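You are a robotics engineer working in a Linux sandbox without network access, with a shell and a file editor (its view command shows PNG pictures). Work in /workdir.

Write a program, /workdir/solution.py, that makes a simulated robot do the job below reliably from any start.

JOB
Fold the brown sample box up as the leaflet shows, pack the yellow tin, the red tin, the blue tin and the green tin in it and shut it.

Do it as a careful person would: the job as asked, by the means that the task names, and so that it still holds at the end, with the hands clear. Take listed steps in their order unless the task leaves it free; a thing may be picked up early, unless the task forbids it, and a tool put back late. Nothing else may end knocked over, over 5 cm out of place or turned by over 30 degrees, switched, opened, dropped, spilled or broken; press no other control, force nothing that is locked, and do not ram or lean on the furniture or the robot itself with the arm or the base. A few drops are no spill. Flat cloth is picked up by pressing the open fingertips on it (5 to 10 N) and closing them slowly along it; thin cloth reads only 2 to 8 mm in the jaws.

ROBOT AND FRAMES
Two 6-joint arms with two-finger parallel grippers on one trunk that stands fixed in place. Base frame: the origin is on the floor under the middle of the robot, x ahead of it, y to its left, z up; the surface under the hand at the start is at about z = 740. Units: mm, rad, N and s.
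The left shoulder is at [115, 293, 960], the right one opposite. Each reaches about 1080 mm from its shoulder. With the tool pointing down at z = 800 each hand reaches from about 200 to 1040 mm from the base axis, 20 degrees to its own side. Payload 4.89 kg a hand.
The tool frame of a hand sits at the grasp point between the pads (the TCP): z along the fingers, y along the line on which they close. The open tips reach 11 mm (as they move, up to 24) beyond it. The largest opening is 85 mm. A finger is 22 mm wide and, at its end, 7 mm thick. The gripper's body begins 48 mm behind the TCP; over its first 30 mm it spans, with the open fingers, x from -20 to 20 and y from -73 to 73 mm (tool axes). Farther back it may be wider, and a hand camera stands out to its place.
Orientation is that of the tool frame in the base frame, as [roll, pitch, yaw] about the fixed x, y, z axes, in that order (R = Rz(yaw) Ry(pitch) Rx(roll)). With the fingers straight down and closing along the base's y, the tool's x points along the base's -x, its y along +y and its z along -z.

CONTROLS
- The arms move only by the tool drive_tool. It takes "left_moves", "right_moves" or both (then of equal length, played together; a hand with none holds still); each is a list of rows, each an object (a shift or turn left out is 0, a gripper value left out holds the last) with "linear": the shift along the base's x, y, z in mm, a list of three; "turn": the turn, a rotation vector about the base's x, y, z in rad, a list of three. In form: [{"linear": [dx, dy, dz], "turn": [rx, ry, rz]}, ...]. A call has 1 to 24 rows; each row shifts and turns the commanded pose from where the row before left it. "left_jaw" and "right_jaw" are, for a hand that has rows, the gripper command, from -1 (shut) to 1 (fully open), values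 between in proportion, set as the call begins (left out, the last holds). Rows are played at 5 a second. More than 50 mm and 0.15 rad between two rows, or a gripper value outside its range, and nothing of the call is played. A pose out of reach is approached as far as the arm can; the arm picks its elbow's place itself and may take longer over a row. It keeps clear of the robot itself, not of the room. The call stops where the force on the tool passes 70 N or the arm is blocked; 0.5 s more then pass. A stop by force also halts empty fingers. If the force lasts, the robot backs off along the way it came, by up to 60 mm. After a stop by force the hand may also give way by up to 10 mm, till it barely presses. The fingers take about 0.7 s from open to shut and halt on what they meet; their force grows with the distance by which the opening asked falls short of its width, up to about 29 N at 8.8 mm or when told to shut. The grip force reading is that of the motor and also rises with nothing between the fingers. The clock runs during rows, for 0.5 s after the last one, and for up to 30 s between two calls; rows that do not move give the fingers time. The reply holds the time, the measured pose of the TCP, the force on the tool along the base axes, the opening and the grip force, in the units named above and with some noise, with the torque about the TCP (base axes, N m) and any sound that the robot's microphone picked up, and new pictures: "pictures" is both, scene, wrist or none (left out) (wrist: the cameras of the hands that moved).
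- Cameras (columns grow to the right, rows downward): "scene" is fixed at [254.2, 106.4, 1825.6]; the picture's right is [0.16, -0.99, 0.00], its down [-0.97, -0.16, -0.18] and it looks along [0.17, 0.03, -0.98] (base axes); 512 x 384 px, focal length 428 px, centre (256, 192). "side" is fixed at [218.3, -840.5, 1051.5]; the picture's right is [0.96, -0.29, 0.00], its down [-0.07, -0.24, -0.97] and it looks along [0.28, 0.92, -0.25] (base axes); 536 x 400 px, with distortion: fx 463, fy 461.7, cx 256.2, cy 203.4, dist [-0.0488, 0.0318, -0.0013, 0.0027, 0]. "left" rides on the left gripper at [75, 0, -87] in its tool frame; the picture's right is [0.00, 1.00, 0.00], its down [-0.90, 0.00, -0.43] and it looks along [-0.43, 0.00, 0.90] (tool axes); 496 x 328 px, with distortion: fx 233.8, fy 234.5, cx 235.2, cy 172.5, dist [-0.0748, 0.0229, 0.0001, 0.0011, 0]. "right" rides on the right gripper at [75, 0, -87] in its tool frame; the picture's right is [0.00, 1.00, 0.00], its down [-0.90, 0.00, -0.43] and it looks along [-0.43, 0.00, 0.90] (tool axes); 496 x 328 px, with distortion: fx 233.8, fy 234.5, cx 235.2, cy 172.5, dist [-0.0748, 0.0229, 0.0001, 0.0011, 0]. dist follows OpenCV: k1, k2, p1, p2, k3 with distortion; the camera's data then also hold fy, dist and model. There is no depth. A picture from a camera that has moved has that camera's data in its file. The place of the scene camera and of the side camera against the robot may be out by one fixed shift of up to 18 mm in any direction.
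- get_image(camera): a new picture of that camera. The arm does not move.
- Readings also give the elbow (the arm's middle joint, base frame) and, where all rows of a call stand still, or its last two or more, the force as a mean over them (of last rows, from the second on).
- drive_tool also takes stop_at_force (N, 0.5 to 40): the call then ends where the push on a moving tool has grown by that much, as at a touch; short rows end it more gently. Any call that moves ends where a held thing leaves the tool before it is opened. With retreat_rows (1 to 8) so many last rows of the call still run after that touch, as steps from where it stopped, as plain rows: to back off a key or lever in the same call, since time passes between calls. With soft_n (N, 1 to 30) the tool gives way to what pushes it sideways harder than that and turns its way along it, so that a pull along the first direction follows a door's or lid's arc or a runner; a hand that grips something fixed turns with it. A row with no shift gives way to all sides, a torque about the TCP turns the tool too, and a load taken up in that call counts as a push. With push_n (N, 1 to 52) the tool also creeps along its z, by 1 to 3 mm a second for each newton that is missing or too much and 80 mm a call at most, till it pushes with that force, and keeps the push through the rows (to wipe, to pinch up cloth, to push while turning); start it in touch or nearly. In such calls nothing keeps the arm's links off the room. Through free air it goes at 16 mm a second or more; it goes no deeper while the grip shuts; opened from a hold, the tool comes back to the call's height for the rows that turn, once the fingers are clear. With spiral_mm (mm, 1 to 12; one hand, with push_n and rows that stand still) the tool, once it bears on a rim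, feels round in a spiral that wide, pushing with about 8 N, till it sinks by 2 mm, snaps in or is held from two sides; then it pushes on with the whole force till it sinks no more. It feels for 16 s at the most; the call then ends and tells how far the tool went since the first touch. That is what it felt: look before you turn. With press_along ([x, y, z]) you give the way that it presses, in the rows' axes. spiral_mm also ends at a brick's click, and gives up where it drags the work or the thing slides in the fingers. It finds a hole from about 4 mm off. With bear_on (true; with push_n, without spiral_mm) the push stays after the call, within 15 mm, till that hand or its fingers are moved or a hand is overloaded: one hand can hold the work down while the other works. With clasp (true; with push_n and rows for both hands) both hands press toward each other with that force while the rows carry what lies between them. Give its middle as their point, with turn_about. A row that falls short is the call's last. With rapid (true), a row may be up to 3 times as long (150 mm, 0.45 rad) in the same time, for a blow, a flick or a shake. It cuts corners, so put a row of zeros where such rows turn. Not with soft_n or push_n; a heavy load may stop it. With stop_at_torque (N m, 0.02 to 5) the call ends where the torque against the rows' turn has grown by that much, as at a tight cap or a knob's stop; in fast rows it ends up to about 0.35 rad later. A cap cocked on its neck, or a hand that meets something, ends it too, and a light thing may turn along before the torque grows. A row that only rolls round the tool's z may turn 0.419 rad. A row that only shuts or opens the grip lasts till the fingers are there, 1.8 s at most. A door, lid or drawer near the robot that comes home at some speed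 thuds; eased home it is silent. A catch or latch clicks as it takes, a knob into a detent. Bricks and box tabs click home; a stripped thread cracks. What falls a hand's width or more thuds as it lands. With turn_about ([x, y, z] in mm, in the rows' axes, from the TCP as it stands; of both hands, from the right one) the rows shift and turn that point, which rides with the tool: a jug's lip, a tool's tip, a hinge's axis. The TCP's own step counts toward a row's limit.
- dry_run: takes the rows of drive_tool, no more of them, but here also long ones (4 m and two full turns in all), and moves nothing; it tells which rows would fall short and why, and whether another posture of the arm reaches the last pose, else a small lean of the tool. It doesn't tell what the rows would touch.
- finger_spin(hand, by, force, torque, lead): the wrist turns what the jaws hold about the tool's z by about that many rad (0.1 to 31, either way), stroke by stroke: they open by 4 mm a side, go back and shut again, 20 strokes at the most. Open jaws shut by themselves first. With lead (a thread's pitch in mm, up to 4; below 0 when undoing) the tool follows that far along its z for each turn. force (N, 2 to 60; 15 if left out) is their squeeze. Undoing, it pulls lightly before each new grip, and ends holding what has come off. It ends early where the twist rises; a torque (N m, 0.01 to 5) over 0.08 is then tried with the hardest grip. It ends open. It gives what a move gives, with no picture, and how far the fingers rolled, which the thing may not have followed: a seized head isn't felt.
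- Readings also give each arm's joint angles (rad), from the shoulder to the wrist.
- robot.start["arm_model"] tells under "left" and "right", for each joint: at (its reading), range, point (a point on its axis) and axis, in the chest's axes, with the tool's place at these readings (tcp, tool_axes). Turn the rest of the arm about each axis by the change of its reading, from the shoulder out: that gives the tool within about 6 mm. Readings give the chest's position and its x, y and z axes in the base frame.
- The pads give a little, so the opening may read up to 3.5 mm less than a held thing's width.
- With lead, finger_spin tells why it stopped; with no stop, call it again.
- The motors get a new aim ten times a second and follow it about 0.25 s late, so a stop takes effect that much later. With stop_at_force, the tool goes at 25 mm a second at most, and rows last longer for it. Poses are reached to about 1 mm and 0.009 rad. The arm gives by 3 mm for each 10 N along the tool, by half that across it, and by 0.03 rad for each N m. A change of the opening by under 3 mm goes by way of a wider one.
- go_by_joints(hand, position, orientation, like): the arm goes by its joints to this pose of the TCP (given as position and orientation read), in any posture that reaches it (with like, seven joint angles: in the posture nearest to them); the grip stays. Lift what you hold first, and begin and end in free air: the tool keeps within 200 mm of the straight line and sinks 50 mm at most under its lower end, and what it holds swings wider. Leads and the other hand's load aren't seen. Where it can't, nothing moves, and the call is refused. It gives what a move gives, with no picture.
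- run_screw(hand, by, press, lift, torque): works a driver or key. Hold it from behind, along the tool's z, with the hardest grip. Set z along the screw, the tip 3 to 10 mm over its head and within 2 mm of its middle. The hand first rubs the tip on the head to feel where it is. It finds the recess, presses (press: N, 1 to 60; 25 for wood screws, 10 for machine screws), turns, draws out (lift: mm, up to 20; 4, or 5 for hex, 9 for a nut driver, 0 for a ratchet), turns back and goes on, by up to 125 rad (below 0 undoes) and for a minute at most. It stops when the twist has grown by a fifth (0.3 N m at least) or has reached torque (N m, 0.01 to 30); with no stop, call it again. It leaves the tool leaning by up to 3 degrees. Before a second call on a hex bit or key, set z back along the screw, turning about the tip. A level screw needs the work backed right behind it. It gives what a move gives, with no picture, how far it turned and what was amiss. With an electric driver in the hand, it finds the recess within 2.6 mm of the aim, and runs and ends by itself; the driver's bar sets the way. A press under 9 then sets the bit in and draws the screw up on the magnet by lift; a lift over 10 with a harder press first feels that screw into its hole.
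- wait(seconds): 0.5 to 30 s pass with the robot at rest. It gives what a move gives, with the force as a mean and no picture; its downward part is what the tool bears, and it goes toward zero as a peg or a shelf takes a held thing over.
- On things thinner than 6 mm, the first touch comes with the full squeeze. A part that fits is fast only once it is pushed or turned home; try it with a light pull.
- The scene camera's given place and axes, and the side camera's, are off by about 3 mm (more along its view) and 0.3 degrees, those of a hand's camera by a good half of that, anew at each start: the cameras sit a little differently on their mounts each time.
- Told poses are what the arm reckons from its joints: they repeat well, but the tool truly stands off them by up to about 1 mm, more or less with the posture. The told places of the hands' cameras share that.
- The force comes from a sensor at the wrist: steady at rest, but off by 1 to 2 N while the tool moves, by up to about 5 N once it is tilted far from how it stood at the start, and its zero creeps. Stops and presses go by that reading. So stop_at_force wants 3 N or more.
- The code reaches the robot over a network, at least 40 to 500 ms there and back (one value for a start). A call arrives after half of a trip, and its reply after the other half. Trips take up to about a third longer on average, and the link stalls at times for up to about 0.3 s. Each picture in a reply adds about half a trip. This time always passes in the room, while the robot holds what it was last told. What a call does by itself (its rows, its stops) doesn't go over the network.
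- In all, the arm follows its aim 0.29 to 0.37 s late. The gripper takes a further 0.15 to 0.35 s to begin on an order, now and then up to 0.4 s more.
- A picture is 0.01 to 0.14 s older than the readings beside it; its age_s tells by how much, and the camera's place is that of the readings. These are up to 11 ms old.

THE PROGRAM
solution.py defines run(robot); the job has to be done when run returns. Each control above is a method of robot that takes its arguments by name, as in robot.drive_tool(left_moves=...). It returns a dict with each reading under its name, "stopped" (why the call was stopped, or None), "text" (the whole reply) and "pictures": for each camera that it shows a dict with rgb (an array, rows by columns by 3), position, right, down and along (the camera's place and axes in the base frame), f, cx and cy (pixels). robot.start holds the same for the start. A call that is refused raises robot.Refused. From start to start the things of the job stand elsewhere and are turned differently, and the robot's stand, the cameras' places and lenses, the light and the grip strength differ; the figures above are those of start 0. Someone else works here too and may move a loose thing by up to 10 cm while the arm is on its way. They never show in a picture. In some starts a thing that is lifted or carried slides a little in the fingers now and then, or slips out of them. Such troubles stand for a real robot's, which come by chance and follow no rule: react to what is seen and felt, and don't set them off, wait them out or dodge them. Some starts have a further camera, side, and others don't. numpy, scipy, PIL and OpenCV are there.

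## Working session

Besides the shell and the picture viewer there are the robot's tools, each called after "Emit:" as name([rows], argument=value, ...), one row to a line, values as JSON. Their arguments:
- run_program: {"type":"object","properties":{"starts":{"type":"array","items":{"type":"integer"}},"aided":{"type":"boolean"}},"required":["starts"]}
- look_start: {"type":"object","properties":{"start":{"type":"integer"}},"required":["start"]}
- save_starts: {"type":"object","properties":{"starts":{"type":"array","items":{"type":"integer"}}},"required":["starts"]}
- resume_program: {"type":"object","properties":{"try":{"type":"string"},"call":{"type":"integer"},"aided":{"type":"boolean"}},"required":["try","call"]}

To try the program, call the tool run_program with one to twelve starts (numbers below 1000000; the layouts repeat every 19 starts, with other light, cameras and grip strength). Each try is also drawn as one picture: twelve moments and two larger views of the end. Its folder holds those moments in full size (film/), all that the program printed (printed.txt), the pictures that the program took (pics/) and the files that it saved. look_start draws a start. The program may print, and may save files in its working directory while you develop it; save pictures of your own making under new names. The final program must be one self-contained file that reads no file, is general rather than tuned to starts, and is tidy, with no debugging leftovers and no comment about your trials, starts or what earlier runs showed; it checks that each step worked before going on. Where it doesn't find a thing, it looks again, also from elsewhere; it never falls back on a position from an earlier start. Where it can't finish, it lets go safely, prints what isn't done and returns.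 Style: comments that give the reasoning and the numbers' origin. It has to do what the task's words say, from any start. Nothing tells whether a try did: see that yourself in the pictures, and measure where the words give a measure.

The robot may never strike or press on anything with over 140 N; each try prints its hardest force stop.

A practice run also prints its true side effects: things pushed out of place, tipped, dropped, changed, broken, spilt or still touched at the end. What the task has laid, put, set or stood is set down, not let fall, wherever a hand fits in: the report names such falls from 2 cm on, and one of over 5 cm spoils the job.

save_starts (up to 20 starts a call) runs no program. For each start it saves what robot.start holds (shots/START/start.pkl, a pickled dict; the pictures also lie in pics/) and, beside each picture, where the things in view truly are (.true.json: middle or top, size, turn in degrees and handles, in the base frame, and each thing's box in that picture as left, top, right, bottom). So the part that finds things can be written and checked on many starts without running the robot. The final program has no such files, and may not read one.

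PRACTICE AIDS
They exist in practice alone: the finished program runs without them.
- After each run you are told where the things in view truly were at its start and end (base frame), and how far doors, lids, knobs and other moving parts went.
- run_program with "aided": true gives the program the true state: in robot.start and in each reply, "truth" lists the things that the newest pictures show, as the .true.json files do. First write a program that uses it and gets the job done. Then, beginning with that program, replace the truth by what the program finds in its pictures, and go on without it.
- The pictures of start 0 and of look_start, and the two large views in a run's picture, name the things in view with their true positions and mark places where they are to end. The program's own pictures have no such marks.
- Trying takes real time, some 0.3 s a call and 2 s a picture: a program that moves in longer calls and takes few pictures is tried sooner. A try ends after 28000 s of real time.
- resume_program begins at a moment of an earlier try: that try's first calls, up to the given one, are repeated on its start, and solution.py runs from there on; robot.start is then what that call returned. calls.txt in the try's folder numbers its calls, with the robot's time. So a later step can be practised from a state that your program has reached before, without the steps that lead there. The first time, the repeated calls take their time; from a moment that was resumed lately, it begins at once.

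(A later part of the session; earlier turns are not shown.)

```bash
cd /workdir && ls && wc -l sol/*
```

```text
e1.py
e2.py
e3.py
e4.py
e5.py
ed.py
extra_lid.py
extra_watch.py
geo.py
kin.py
lg
lgs
lib0.py
lib1.py
lst.py
mk
mk.sh
mock.py
mont.py
p1.py
p2.py
p3.py
p4.py
pics
runs
shots
show.py
sol
solution.py
st.py
start0
tc.py
tcol.py
tcol2.py
tk.py
tk2.py
tk3.py
tl.py
tl2.py
tl3.py
tl4.py
tl5.py
tl6.py
tt.py
tv.py
tv2.py
tv3.py
tv4.py
v
  132 sol/a_base.py
  179 sol/b_vision.py
   50 sol/c_things.py
  262 sol/d_hands.py
  644 sol/e_job.py
   80 sol/z_dev.py
 1347 total
```

```bash
cd /workdir && cat sol/a_base.py sol/b_vision.py
```

```text
"""Fold the sample box as its leaflet shows, pack the four tins and shut the lid.

One hand holds the card while the other folds. The box is found, and each fold is checked, by
fitting a hinged model of the card to its outline against the green mat. Lengths are in mm and
angles in degrees. The box frame has its origin on the mat under the middle of the box's floor,
X across the sides, Y toward the front wall and z up.
"""
import cv2
import numpy as np
from scipy.spatial.transform import Rotation

TABLE = 740.0  # height of the mat in the base frame
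UP = np.array([0.0, 0.0, 1.0])
DOWN = np.diag([-1.0, 1.0, -1.0])  # tool at yaw 0: fingers down, closing along y, camera toward -x


class Trouble(Exception):
    """A step did not work."""


class Lost(Trouble):
    """The box is not where it was."""


def turn(axis, degrees):
    return Rotation.from_rotvec(np.radians(degrees) * np.asarray(axis, float)).as_matrix()


def rx(degrees):
    return turn([1, 0, 0], degrees)


def rz(degrees):
    return turn(UP, degrees)


def cos(degrees):
    return np.cos(np.radians(degrees))


def sin(degrees):
    return np.sin(np.radians(degrees))


def heading(vector):
    return np.degrees(np.arctan2(vector[1], vector[0]))


def wrap(degrees, middle=0.0):
    return (degrees - middle + 180) % 360 - 180 + middle


class Frame:
    """A place and a turn on the mat."""

    def __init__(self, x, y, angle):
        self.x, self.y, self.angle = float(x), float(y), float(wrap(angle))
        self.origin = np.array([x, y, TABLE], float)
        self.axes = rz(angle)

    def out(self, points):
        return self.origin + np.asarray(points, float) @ self.axes.T

    def into(self, points):
        return (np.asarray(points, float) - self.origin) @ self.axes

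    def shifted(self, dx, dy):
        return Frame(*self.out([dx, dy, 0])[:2], self.angle)

    def gap(self, other):
        """How far a point of the box is displaced between the two frames, at the most."""
        return np.hypot(self.x - other.x, self.y - other.y) + 150 * abs(sin(wrap(self.angle - other.angle) / 2)) * 2


BASE = Frame(0, 0, 0)


# ---------------------------------------------------------------- the card

CARD = 2.6  # thickness; the creases lie in the card's middle plane


def mirrored(half):
    return half + [(-x, y) for x, y in reversed(half)]


def card_panels():
    """name: (parent, point on the crease, direction away from it, convex outline), as measured on the flat blank."""
    panels = {
        'floor': (None, None, None, mirrored([(86.5, -69), (86.5, 69)])),
        'front wall': ('floor', (0, 69), (0, 1), mirrored([(86.5, 69), (86.5, 117.4)])),
        'wall top': ('front wall', (0, 117.4), (0, 1), mirrored([(83, 117.4), (83, 124)])),
        'inner wall': ('wall top', (0, 124), (0, 1), mirrored([(83, 124), (80, 170)])),
        'back wall': ('floor', (0, -69), (0, -1), mirrored([(86.5, -117), (86.5, -69)])),
        'lid': ('back wall', (0, -117), (0, -1), mirrored([(82, -245), (82, -117)])),
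        'flap': ('lid', (0, -245), (0, -1), mirrored([(66, -285), (77, -245)])),
    }
    for s in (1, -1):
        for name, parent, point, out, outline in [
            ('side', 'floor', (86.5, 0), (1, 0), [(86.5, -66), (134.5, -66), (134.5, 66), (86.5, 66)]),
            ('front ear', ('side', s), (0, 66), (0, 1), [(89, 66), (132, 66), (132, 107), (121, 126), (89, 126)]),
            ('back ear', ('side', s), (0, -66), (0, -1), [(89, -66), (132, -66), (132, -101), (121, -121), (89, -121)]),
            ('tab', 'inner wall', (0, 170), (0, 1), [(29, 170), (66, 170), (63, 173.5), (32, 173.5)]),
            ('wing', 'lid', (82, 0), (1, 0), [(82, -124), (93, -127), (104, -135), (114, -149), (121.5, -167),
                                               (121.5, -223), (82, -238)]),
        ]:
            panels[name, s] = (parent, (s * point[0], point[1]), (s * out[0], out[1]), [(s * x, y) for x, y in outline])
    return panels


PANELS = card_panels()
BACK_CREASE = np.array([0, -69, CARD / 2])


def card_shape(folds, tipped=False):
    """The corners of both faces of each panel in the box frame, for the given crease angles.

    A tipped box lies on its back wall and lid, with the floor raised about its back crease.
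    """
    placed, shape = {}, []
    for name, (parent, point, out, outline) in PANELS.items():
        if parent is None:
            axes = rx(folds['back wall'] if tipped else 0.0)
            shift = BACK_CREASE - axes @ BACK_CREASE
        else:
            point = np.array([*point, CARD / 2])
            fold = turn([out[1], -out[0], 0], folds.get(name, 0.0))
            axes, shift = placed[parent]
            axes, shift = axes @ fold, shift + axes @ (point - fold @ point)
        placed[name] = axes, shift
        shape.append(np.array([(x, y, z) for z in (0, CARD) for x, y in outline]) @ axes.T + shift)
    return shape


# ---------------------------------------------------------------- pictures

class Picture:
    """A picture with its camera, and with how card-like or mat-like each pixel is."""

    def __init__(self, data, name, mount=(0, 0, 0)):
        self.name = name
        self.data = data
        self.axes = np.array([data['right'], data['down'], data['along']], float)
        self.place = np.array(data['position'], float) + np.asarray(mount) @ self.axes
        self.rgb = cv2.GaussianBlur(np.asarray(data['rgb'], np.float32), (0, 0), 0.7)
        red, green, blue = np.moveaxis(self.rgb, 2, 0)
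        self.redness = red - green  # changes in proportion across an edge, so it places the edge
        # Ratios do not depend on the light's strength, and taken against the mat's own not on its colour either.
        # Red to green is then 0.14 for grey things and 0.21 for card; red to blue is 0.1 and 0.26, less in glare.
        greenish = (self.redness < -0.03 * (red + green + 20)) & (blue - green < -0.4 * self.redness) & (blue < 235)  # not the arms' blue caps
        to_green, to_blue = [(red - other) / (red + other + 20) for other in (green, blue)]
        to_green -= np.median(np.append(to_green[greenish], -0.13))
        to_blue -= np.median(np.append(to_blue[greenish], -0.04))
        brightness = self.rgb.mean(2)
        self.mat = (to_green < 0.075) & (to_blue > -0.07) & (blue < 235)
        self.card = (to_green > 0.12) & (to_blue > 0.215 - brightness / 2500) & (brightness > 26)
        self.likeness = self.card.astype(np.float32) - self.mat

    def pixels(self, points, mount=(0, 0, 0)):
        """Where base-frame points show, as array indices (column, row); far outside if out of view."""
        local = (points - self.place) @ self.axes.T - mount
        depth = np.maximum(local[..., 2], 1.0)
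        x, y = local[..., 0] / depth, local[..., 1] / depth
        r2 = x * x + y * y
        k1, k2, p1, p2, k3 = self.data.get('dist', np.zeros(5))
        within = np.minimum(r2, 2.5)  # the lens model holds within the picture alone
        gain = 1 + within * (k1 + within * (k2 + within * k3)) + 2 * (p1 * y + p2 * x) * (r2 < 2.5)
        u = self.data['f'] * (x * gain + p2 * within) + self.data['cx']
        v = self.data.get('fy', self.data['f']) * (y * gain + p1 * within) + self.data['cy']
        return np.clip(np.stack([u, v], -1) - 0.5, -3000, 3000)

    def top_view(self, image, middle, half, cell, z=0.0):
        """The image laid on the level plane z above the mat: rows run along x, columns along y."""
        steps = [np.arange(-(h // cell), h // cell + 1) * cell for h in np.broadcast_to(half, 2)]
        x, y = np.meshgrid(middle[0] + steps[0], middle[1] + steps[1], indexing='ij')
        return sample(image, self.pixels(np.stack([x, y, np.full(x.shape, TABLE + z)], -1)))


def sample(image, pixels):
    """The image's values at a 2-D array of pixels; 0 outside it."""
    return cv2.remap(image.astype(np.float32), pixels.astype(np.float32), None, cv2.INTER_LINEAR)


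def fill(size, polygons):
    mask = np.zeros(size, np.uint8)
    for corners in polygons:
        cv2.fillConvexPoly(mask, cv2.convexHull(np.round(corners * 16).astype(np.int32)), 1, shift=4)
    return mask


def search_box(picture, shape, guess, reach, turns, cell=4):
    """The frame near the guess in which the box's outline has card inside and mat round it."""
    half = 340  # the flat blank reaches 293 from its origin
    view = picture.top_view(picture.likeness, guess.origin, reach + half, cell)
    size = 2 * (half // cell) + 1
    best = (-np.inf, guess)
    for angle in guess.angle + np.asarray(turns):
        shadows = []
        for corners in shape:  # raised panels hide the part of the mat that lies behind them
            ray = Frame(guess.x, guess.y, angle).out(corners) - picture.place
            on_mat = picture.place + ray * (TABLE - picture.place[2]) / np.minimum(ray[:, 2:], -30)
            shadows.append((on_mat - guess.origin)[:, 1::-1] / cell + size // 2)
        inside = fill((size, size), shadows)
        ring = cv2.dilate(inside, np.ones((9, 9))) - inside
        rim = inside - cv2.erode(inside, np.ones((9, 9)))
        score = cv2.matchTemplate(view, (0.15 * inside + rim - 1.15 * ring).astype(np.float32), cv2.TM_CCORR)
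        i, j = np.unravel_index(score.argmax(), score.shape)
        if score[i, j] > best[0]:
            best = (score[i, j], Frame(guess.x + (i - score.shape[0] // 2) * cell,
                                       guess.y + (j - score.shape[1] // 2) * cell, angle))
    return best[1]


def search_fold(pictures, frame, folds, tipped, name):
    """The angle of one crease at which the box's outline agrees best with the pictures."""
    def agreement(angle):
        shape = card_shape({**folds, name: angle}, tipped)
        return sum(p.likeness[fill(p.mat.shape, [p.pixels(frame.out(c)) for c in shape]) > 0].sum() for p in pictures)

    # Of angles that look alike, as when the panel shows against other card, the expected one is kept.
    expected = folds.get(name, 0.0)
    return max(expected + np.arange(-120, 61, 5.0), key=lambda a: agreement(a) - 4 * abs(a - expected) if a > -25 else -np.inf)


def outline_edges(picture, frame, shape, width):
    """Points of the box's outline and the card's edge found within width pixels of each.

    Gives each point as two corners (indices) and a share between them, its outward direction in
    the picture and the edge's pixel; last comes the number of points that the picture can judge.
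    """
    pixels = [picture.pixels(frame.out(corners)) for corners in shape]
    covered = fill(picture.mat.shape, pixels)
    first, second, share, start = [], [], [], 0
    for corners in pixels:
        hull = cv2.convexHull(corners.astype(np.float32), clockwise=False, returnPoints=False)[:, 0]
        for a, b in zip(hull, np.roll(hull, -1)):
            count = int(min(np.linalg.norm(corners[b] - corners[a]), 400) / 4)
            first += [start + a] * count
            second += [start + b] * count
            share += list((np.arange(count) + 0.5) / max(count, 1))
        start += len(corners)
    first, second, share = np.array(first, int), np.array(second, int), np.array(share)[:, None]
    corners, pixels = frame.out(np.vstack(shape)), np.vstack(pixels)
    at = picture.pixels(corners[first] * (1 - share) + corners[second] * share)
    along = pixels[second] - pixels[first]
    outward = along[:, ::-1] * [1, -1] / np.linalg.norm(along, axis=1, keepdims=True)

    steps = np.arange(-width - 3, width + 3.1, 0.5)
    line = at[:, None] + outward[:, None] * steps[:, None]
    height, breadth = covered.shape
    in_view = ((at > 4) & (at < [breadth - 5, height - 5])).all(1)
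    exposed = in_view & (sample(covered, line[:, (steps > 1.9) & (steps < 5.1)]).max(1) < 0.3)
    redness, likeness = sample(picture.redness, line), sample(picture.likeness, line)
    # An edge has card 3 pixels inside and mat 3 pixels outside; it lies where the redness falls fastest.
    fall = (redness[:, 4:-8] - redness[:, 8:-4]) * ((likeness[:, :-12] > 0.5) & (likeness[:, 12:] < -0.5))
    peak = (fall * (1 - 0.3 * np.abs(steps[6:-6]) / width)).argmax(1)
    weight = np.maximum(fall - 0.5 * fall.max(1, keepdims=True), 0) * (np.abs(np.arange(fall.shape[1]) - peak[:, None]) < 5)
    found = exposed & (weight.sum(1) > 0)
    offset = (weight @ steps[6:-6]) / (weight.sum(1) + 1e-9)
    # Mat inside the outline speaks against it. Card outside it says little, as wood has the same colour.
    inside, outside = likeness[:, np.abs(np.abs(steps) - 3) < 0.1].T
    counts = exposed * np.maximum(found | (inside < -0.5), 0.25 * (np.minimum(inside, outside) > 0.5))
    edge = at + outward * offset[:, None]
    return first[found], second[found], share[found], outward[found], edge[found], counts.sum()


class Fit:
    """The box's frame, the named crease angles and the named cameras' shifts that suit the pictures best."""

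    def __init__(self, pictures, frame, folds, tipped=False, creases=(), cameras=()):
        self.creases, self.cameras, self.tipped = list(creases), list(cameras), tipped
        self.folds = dict(folds)
        start = np.array([frame.x, frame.y, frame.angle] + [folds.get(c, 0.0) for c in creases] + [0.0] * 3 * len(cameras))
        # What the pictures leave open stays as it was thought to be. A hand camera sits within about
        # 2 mm of its told place, the scene camera within 18.
        spread = np.array([30, 30, 10] + [20] * len(creases) + [12 if c == 'scene' else 2 for c in cameras for _ in 'xyz'], float)
        values = start.copy()
        for width in (14, 8, 5, 3, 3):
            shape = self.take(values)
            edges = [outline_edges(picture, self.frame, shape, width) for picture in pictures]
            for _ in range(2):
                misses = self.misses(values, pictures, edges)
                slopes = np.array([self.misses(values + d, pictures, edges) - misses
                                   for d in 0.1 * np.eye(len(values))]).T / 0.1
                weight = 1 / (1 + (misses / (width / 4)) ** 2) ** 2
                normal = slopes.T @ (slopes * weight[:, None]) + np.diag(spread ** -2)
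                values = values - np.linalg.solve(normal, slopes.T @ (weight * misses) + (values - start) / spread ** 2)
        self.hits = int((np.abs(self.misses(values, pictures, edges)) < 2).sum())
        self.share = self.hits / max(sum(e[-1] for e in edges), 1)
        doubt = np.sqrt(np.diag(np.linalg.inv(normal)))  # for an error of one pixel at each point
        self.doubt = dict(zip(self.creases, doubt[3:]))
        self.sharp = self.hits > 40 and doubt[:2].max() < 1.0

    def good(self, expected):
        """A box that seems to have left its expected frame needs the better proof."""
        return self.sharp and self.share > (0.6 if self.frame.gap(expected) < 12 else 0.75)

    def take(self, values):
        self.frame = Frame(*values[:3])
        self.folds.update(zip(self.creases, values[3:]))
        self.mounts = dict(zip(self.cameras, values[3 + len(self.creases):].reshape(-1, 3)))
        return card_shape(self.folds, self.tipped)

    def misses(self, values, pictures, edges):
        corners = np.vstack(self.take(values))
        corners = self.frame.out(corners)
        misses = []
        for picture, (first, second, share, outward, edge, _) in zip(pictures, edges):
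            at = picture.pixels(corners[first] * (1 - share) + corners[second] * share, self.mounts.get(picture.name, np.zeros(3)))
            misses.append(((at - edge) * outward).sum(1))
        return np.concatenate(misses)
```

```bash
cd /workdir && cat sol/c_things.py sol/d_hands.py
```

```text
TIN_HUES = {'yellow': (42, 14), 'red': (4, 16), 'blue': (228, 25), 'green': (135, 45)}  # hue and its spread
TIN_TOP = 23.0  # a tin is 20 high and stands on the tray (4), in the box (2.6) or on the mat


def find_tin(picture, colour, middle, half):
    """The best match for a tin's lid near middle, as (score, place in the base frame); 1 is a perfect score.

    The lid is a coloured disc of radius 18 with a white stripe 11 wide across it.
    """
    hue, saturation, value = np.moveaxis(cv2.cvtColor(picture.rgb / 255, cv2.COLOR_RGB2HSV), 2, 0)
    wanted, spread = TIN_HUES[colour]
    strength = saturation * np.clip(1.5 - np.abs(wrap(hue - wanted)) / spread, 0, 1) * (value > 0.15)
    cell = 1.5
    view = picture.top_view(strength, middle, half, cell, TIN_TOP)
    vivid = picture.top_view((strength * value) ** 1.5, middle, half, cell, TIN_TOP)  # sets yellow off from the dull card
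    x, y = np.mgrid[-15:16, -15:16] * cell
    lids = [cv2.GaussianBlur(((np.hypot(x, y) < 18) & (np.abs(x * cos(a) + y * sin(a)) > 5.5)).astype(np.float32), (0, 0), 1.2)
            for a in range(0, 180, 15)]
    scores = np.max([cv2.matchTemplate(vivid, lid, cv2.TM_CCOEFF_NORMED) for lid in lids], 0)
    scores *= np.clip(cv2.blur(view, (21, 21))[15:-15, 15:-15] / 0.12, 0, 1)  # a faint tint is no tin
    index = np.array(np.unravel_index(scores.argmax(), scores.shape))
    return scores.max(), np.array([*(middle[:2] + (index - np.array(scores.shape) // 2) * cell), TABLE])


class Mat:
    """How far each place on the mat is from its edge and from other things than the box."""

    MIDDLE, HALF, CELL = np.array([500.0, -150.0]), np.array([400, 650]), 5

    def __init__(self, pictures, frame, shape):
        green = np.any([p.top_view(p.mat, self.MIDDLE, self.HALF, self.CELL) > 0.5 for p in pictures], 0).astype(np.uint8)
        green = cv2.morphologyEx(green, cv2.MORPH_OPEN, np.ones((2, 2)))
        box = cv2.dilate(fill(green.shape, [self.cells(frame.out(c))[:, ::-1] for c in shape]), np.ones((5, 5)))
        # Closing bridges the lines printed on the mat; the hull cuts off where the box overhangs its edge.
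        joined = cv2.morphologyEx(green | box, cv2.MORPH_CLOSE, np.ones((4, 4)))
        parts = cv2.connectedComponents(cv2.morphologyEx(joined, cv2.MORPH_OPEN, np.ones((5, 5))))[1]
        free = (parts == parts[tuple(self.cells(frame.origin).astype(int))]).astype(np.uint8)
        free &= fill(free.shape, [np.argwhere(free & green)[:, ::-1]])
        self.distance = self.CELL * (cv2.distanceTransform(free, cv2.DIST_L2, 5) - cv2.distanceTransform(1 - free, cv2.DIST_L2, 5))
        self.widest = self.MIDDLE - self.HALF + self.CELL * np.argwhere(self.distance > self.distance.max() - 8).mean(0)

    def cells(self, points):
        return (points[..., :2] - self.MIDDLE + self.HALF) / self.CELL

    def room(self, points):
        """The distance at base-frame points; below 0 off the free mat."""
        cells = np.clip(np.round(self.cells(points)).astype(int), 0, np.array(self.distance.shape) - 1)
        return self.distance[cells[..., 0], cells[..., 1]]


# ---------------------------------------------------------------- the hands

def tool(yaw=0.0, lean=0.0):
    """Fingers down, turned by yaw, with the wrist leaning toward +Y.

    At yaw 0 the jaws close along Y and the camera is toward -X; at yaw -90 the camera is toward +Y.
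    """
    return rx(-lean) @ rz(yaw) @ DOWN


def tip_reach(width):
    """How far the fingertips reach past the TCP: they swing on 57 mm links, from 11 mm when open to 24 when shut."""
    return 24 - 57.15 + np.sqrt(57.15 ** 2 - (width / 2 - 5.5) ** 2)


class Arms:
    """Both hands and the robot's last reply. Paths and readings are in the frame self.box."""

    def __init__(self, robot):
        self.robot, self.reply, self.box = robot, robot.start, BASE
        self.clicks = 0  # heard so far; only the inner wall's two tabs click
        self.left, self.right = Hand(self, 'left', 1), Hand(self, 'right', -1)

    def other(self, hand):
        return self.right if hand is self.left else self.left

    def drive(self, paths, step=45.0, rest=0, **options):
        """Plays each hand's poses, in rows of at most step mm, then rest still rows. Tells whether a touch ended it."""
        paths = {hand: hand.in_rows(path, step) for hand, path in paths.items()}
        count = max(len(path) for path in paths.values()) + rest
        paths = {hand: path + path[-1:] * (count - len(path)) for hand, path in paths.items()}
        for first in range(0, count, 24):
            call = {}
            for hand, path in paths.items():
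                call[hand.name + '_moves'] = [hand.row_to(pose) for pose in path[first:first + 24]]
                call[hand.name + '_jaw'] = hand.jaw / 42.5 - 1
            self.note(self.robot.drive_tool(**call, **options))
            stopped = self.reply['stopped'] or ('out of reach' if 'out of reach' in self.reply['text'] else None)
            if not stopped:
                continue
            for hand in paths:
                hand.sync()
            if 'held thing left' in stopped:  # card that both fingers touched has sprung away: go on from here
                gaps = [max(hand.rows_apart(hand.pose, path[k], step) for hand, path in paths.items())
                        for k in range(first, min(first + 24, count))]
                nearest = first + int(np.argmin(gaps))
                return self.drive({hand: path[nearest:] for hand, path in paths.items()}, step, **options)
            if 'stop_at_force' in options and 'limit' not in stopped and stopped != 'out of reach':
                return True
            raise Trouble(stopped)
        return False

    def wait(self, seconds):
        self.note(self.robot.wait(seconds=seconds))

    def note(self, reply):
        self.reply = reply
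        self.clicks += reply['text'].count('click')


class Hand:
    """One arm. A point is (place of the fingertips, tool axes); a pose is the same for the TCP in the base frame."""

    def __init__(self, arms, name, side):
        self.arms, self.name, self.side = arms, name, side
        self.foot = np.array(arms.reply['arm_model'][name]['point'][0][:2])  # the arm's upright first axis
        self.jaw = self.width = min(self.read('width'), 85.0)  # the opening asked for, and the one the fingers have
        self.zero = np.zeros(3)
        self.pressing = None  # the spot on which the hand holds the box down
        self.sync()

    def read(self, what):
        return self.arms.reply[f'{self.name}_{what}']

    def sync(self):
        """Takes the measured pose for the commanded one."""
        self.pose = np.array(self.read('position'), float), Rotation.from_euler('xyz', self.read('orientation')).as_matrix()

    def tip(self):
        along = Rotation.from_euler('xyz', self.read('orientation')).as_matrix()[:, 2]
        return self.arms.box.into(self.read('position') + along * tip_reach(self.read('width')))

    def force(self):
        return (self.read('ft_force') - self.zero) @ self.arms.box.axes

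    def tare(self):
        self.zero = np.array(self.read('ft_force'))

    def reach(self, points):
        """How far base-frame points lie within the ring, 330 to 870 mm from its foot, where the upright tool works well."""
        radius = np.linalg.norm(points[..., :2] - self.foot, axis=-1)
        return np.minimum(radius - 330, 870 - radius)

    def mid_yaw(self, place):
        """The yaw at which the last joint is in the middle of its +-175 degrees; the wrist is 133 off the arm's plane."""
        out = place[:2] - self.foot
        return heading(out) + self.side * np.degrees(np.arcsin(min(133 / np.linalg.norm(out), 1)))

    def possible_yaw(self, yaw, tip):
        """The yaw nearest to the given one that the last joint allows there, with 7 degrees to spare."""
        middle = self.mid_yaw(self.arms.box.out(tip)) - self.arms.box.angle
        return middle + np.clip(wrap(yaw - middle), -168, 168)

    @staticmethod
    def rows_apart(a, b, step):
        return max(np.linalg.norm(b[0] - a[0]) / step, Rotation.from_matrix(b[1] @ a[1].T).magnitude() / 0.145)

    def in_rows(self, path, step):
        poses = []
        for a, b in zip([self.pose] + path, path):
            count = max(int(np.ceil(self.rows_apart(a, b, step) - 1e-6)), 1)
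            swing = Rotation.from_matrix(b[1] @ a[1].T).as_rotvec()
            poses += [(a[0] + (b[0] - a[0]) * share, Rotation.from_rotvec(swing * share).as_matrix() @ a[1])
                      for share in np.arange(1, count + 1) / count]
        return poses

    def row_to(self, pose):
        row = {'linear': np.round(pose[0] - self.pose[0], 4).tolist(),
               'turn': np.round(Rotation.from_matrix(pose[1] @ self.pose[1].T).as_rotvec(), 6).tolist()}
        self.pose = pose
        return row

    def poses(self, points, corner=(0, 0), frame=None, width=None):
        """corner is the spot of the fingertips, in the tool's x and y, that goes through the points."""
        frame = frame or self.arms.box
        return [(frame.out(tip - axes @ [*corner, tip_reach(width or self.width)]), frame.axes @ axes) for tip, axes in points]

    def move(self, points, width=None, **options):
        if width is not None:
            self.jaw = self.width = width
        return self.arms.drive({self: self.poses(points)}, **options)

    def shift(self, x=0.0, y=0.0, z=0.0, **options):
        return self.arms.drive({self: [(self.pose[0] + self.arms.box.axes @ [x, y, z], self.pose[1])]}, **options)

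    def open(self, width):
        self.jaw = self.width = width
        self.shift(rest=4)

    def pinch(self, least, most, what):
        """Shuts the jaws and checks that they hold something of the right thickness."""
        self.jaw = 0.0
        self.shift(rest=5)
        self.check_grip(least, most, what)
        self.width = self.read('width')

    def check_grip(self, least, most, what):
        if not least <= self.read('width') <= most:
            raise Trouble(f"the {self.name} hand does not hold the {what}: its jaws read {self.read('width')} mm")

    def route(self, tip, axes, over, frame=None):
        """Poses up to the height over, across and down to the point, turning the way that the last joint allows."""
        ends = []
        for place, turned in (self.pose, *self.poses([(tip, axes)], frame=frame)):
            tip = place + turned[:, 2] * tip_reach(self.width)
            across = np.cross(-UP, turned[:, 2])
            lean = across / max(np.linalg.norm(across), 1e-9) * np.arccos(np.clip(-turned[2, 2], -1, 1))
            yaw = heading((Rotation.from_rotvec(-lean).as_matrix() @ turned @ DOWN)[:, 0])
            ends.append(np.array([*tip, *lean, wrap(yaw, self.mid_yaw(place - 220 * turned[:, 2]))]))
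        high = [np.array([*end[:2], max(end[2], TABLE + over), *end[3:]]) for end in ends]
        count = 1 + int(max(np.linalg.norm(high[1][:3] - high[0][:3]) / 44, np.linalg.norm((high[1] - high[0])[3:] * [1, 1, 1, np.pi / 180]) / 0.14))
        stations = list(np.linspace(*high, count + 1)) + ends[1:]
        return self.poses([(s[:3] - BASE.origin, Rotation.from_rotvec(s[3:6]).as_matrix() @ tool(s[6])) for s in stations], frame=BASE)

    def travel(self, tip, axes, over, width=None, frame=None):
        self.lift_off()
        if width is not None:
            self.jaw = self.width = width
        self.arms.drive({self: self.route(tip, axes, over, frame)}, rest=1)
        self.sync()

    def touch(self, depth, what):
        """Comes down slowly till the fingers, or what they hold, bear on something."""
        self.tare()
        if not self.shift(z=-depth, step=1.5, stop_at_force=5):
            raise Trouble(f'the {self.name} hand does not feel the {what}')

    def press(self, spot, force):
        """Keeps pressing on what lies just under the fingers."""
        self.touch(18, 'card')
        self.pressing = spot
        self.shift(rest=3, push_n=force, bear_on=True, press_along=[0, 0, -1])
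        self.sync()

    def lift_off(self):
        """Ends a press. The commanded pose lies some 10 mm under the measured one then, by the arm's give."""
        if self.pressing:
            self.pressing = None
            self.shift(z=24, step=8, rest=1)
            self.sync()


class Flap:
    """A panel that lies flat on the mat and is folded up by the narrow side of the fingertips.

    crease is the point of the crease where the work is done, out the direction to the free edge.
    """

    def __init__(self, hand, crease, out, length, axes):
        self.hand, self.length, self.axes = hand, length, axes
        self.crease, self.out = np.array([*crease, 0.0]), np.array([*out, 0.0])

    def point(self, u, z):
        """The fingers' side (11 from their middle) at u from the crease."""
        return self.crease + self.out * (11 + u) + z * UP, self.axes

    def round_crease(self, radius, angle):
        """The fingers' corner against the panel's underside, which is half the card's thickness off the crease."""
        return self.point(radius * cos(angle) + CARD / 2 * sin(angle), radius * sin(angle) + CARD / 2 * (1 - cos(angle)))

    def push(self):
        return self.hand.force() @ self.out

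    def pry(self, start, angle):
        """Lifts the free edge from the start angle by friction: the fingers press on it toward the crease and swing up."""
        hand = self.hand
        start = start if start > 6 else 0
        hand.move([self.point(self.length + 8, z) for z in (12, 6, 4)], step=25, rest=2)
        hand.tare()
        if not hand.shift(z=-8, step=0.6, stop_at_force=3):
            raise Trouble('no mat beside the edge to be lifted')
        self.crease[2] = hand.tip()[2]
        if self.crease[2] > 2.2:
            raise Trouble('the fingers came down on the card, not beside it')
        hand.shift(z=1)
        # The tips skim 0.3 over the mat: pressed on it they would stick. A fresh crease takes 4 N at the edge,
        # and the fingers' friction is about 0.5, so they must press with over 8 N. The arm gives 0.4 mm a newton.
        edge = self.length * cos(start)
        u = edge - 3
        hand.move([self.point(self.length + 4, 0.3), self.point(u, 0.3)], step=3, rest=2)
        while self.push() < 10.5:
            u -= max(0.8, (12 - self.push()) / 2.5)
            if u < edge - 15:
                raise Trouble('the edge to be lifted is not there')
            hand.move([self.point(u, 0.3)], rest=2)
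        edge = (hand.tip() - self.crease) @ self.out - 11
        radius, self.length = min(u, edge - 4.5) / cos(start), edge / cos(start)

        def swing(angles):
            hand.move([(tip - radius * sin(start) * UP, axes) for tip, axes in (self.round_crease(radius, a) for a in angles)], rest=2)
            return np.linalg.norm(hand.force()) > 2.5

        reached = start + 28
        lifted = swing(start + np.array([2, 6, 12, 20, 28]))
        if lifted and angle > reached + 8:
            lifted, reached = swing(np.linspace(reached + 8, angle, 4)), angle
        clear = self.length + 6
        hand.move([self.point(clear * cos(a), clear * sin(a)) for a in np.linspace(reached, 10, 4)] + [self.point(clear, 3)], step=15)
        if not lifted:
            raise Trouble('the edge slipped off the fingers')

    def fold(self, angle, radius, seconds, along):
        """Goes under the lifted panel, along mm farther in Y, pushes it over to the angle and holds it there."""
        self.crease[1] += along
        length = self.length
        self.hand.move([self.point(length + 6, 3)], step=25)
        self.hand.move([self.point(length * u, z) for u, z in ((0.88, 3), (0.72, 0.3 * length), (0.5, 0.48 * length))], step=6)
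        self.hand.move([self.round_crease(radius, a) for a in [*range(90, angle, 10), angle]], step=8)
        self.hand.arms.wait(seconds)
        self.hand.move([self.round_crease(radius, a) for a in range(angle - 10, 99, -15)] + [self.point(5, length + 20)], step=14)
```

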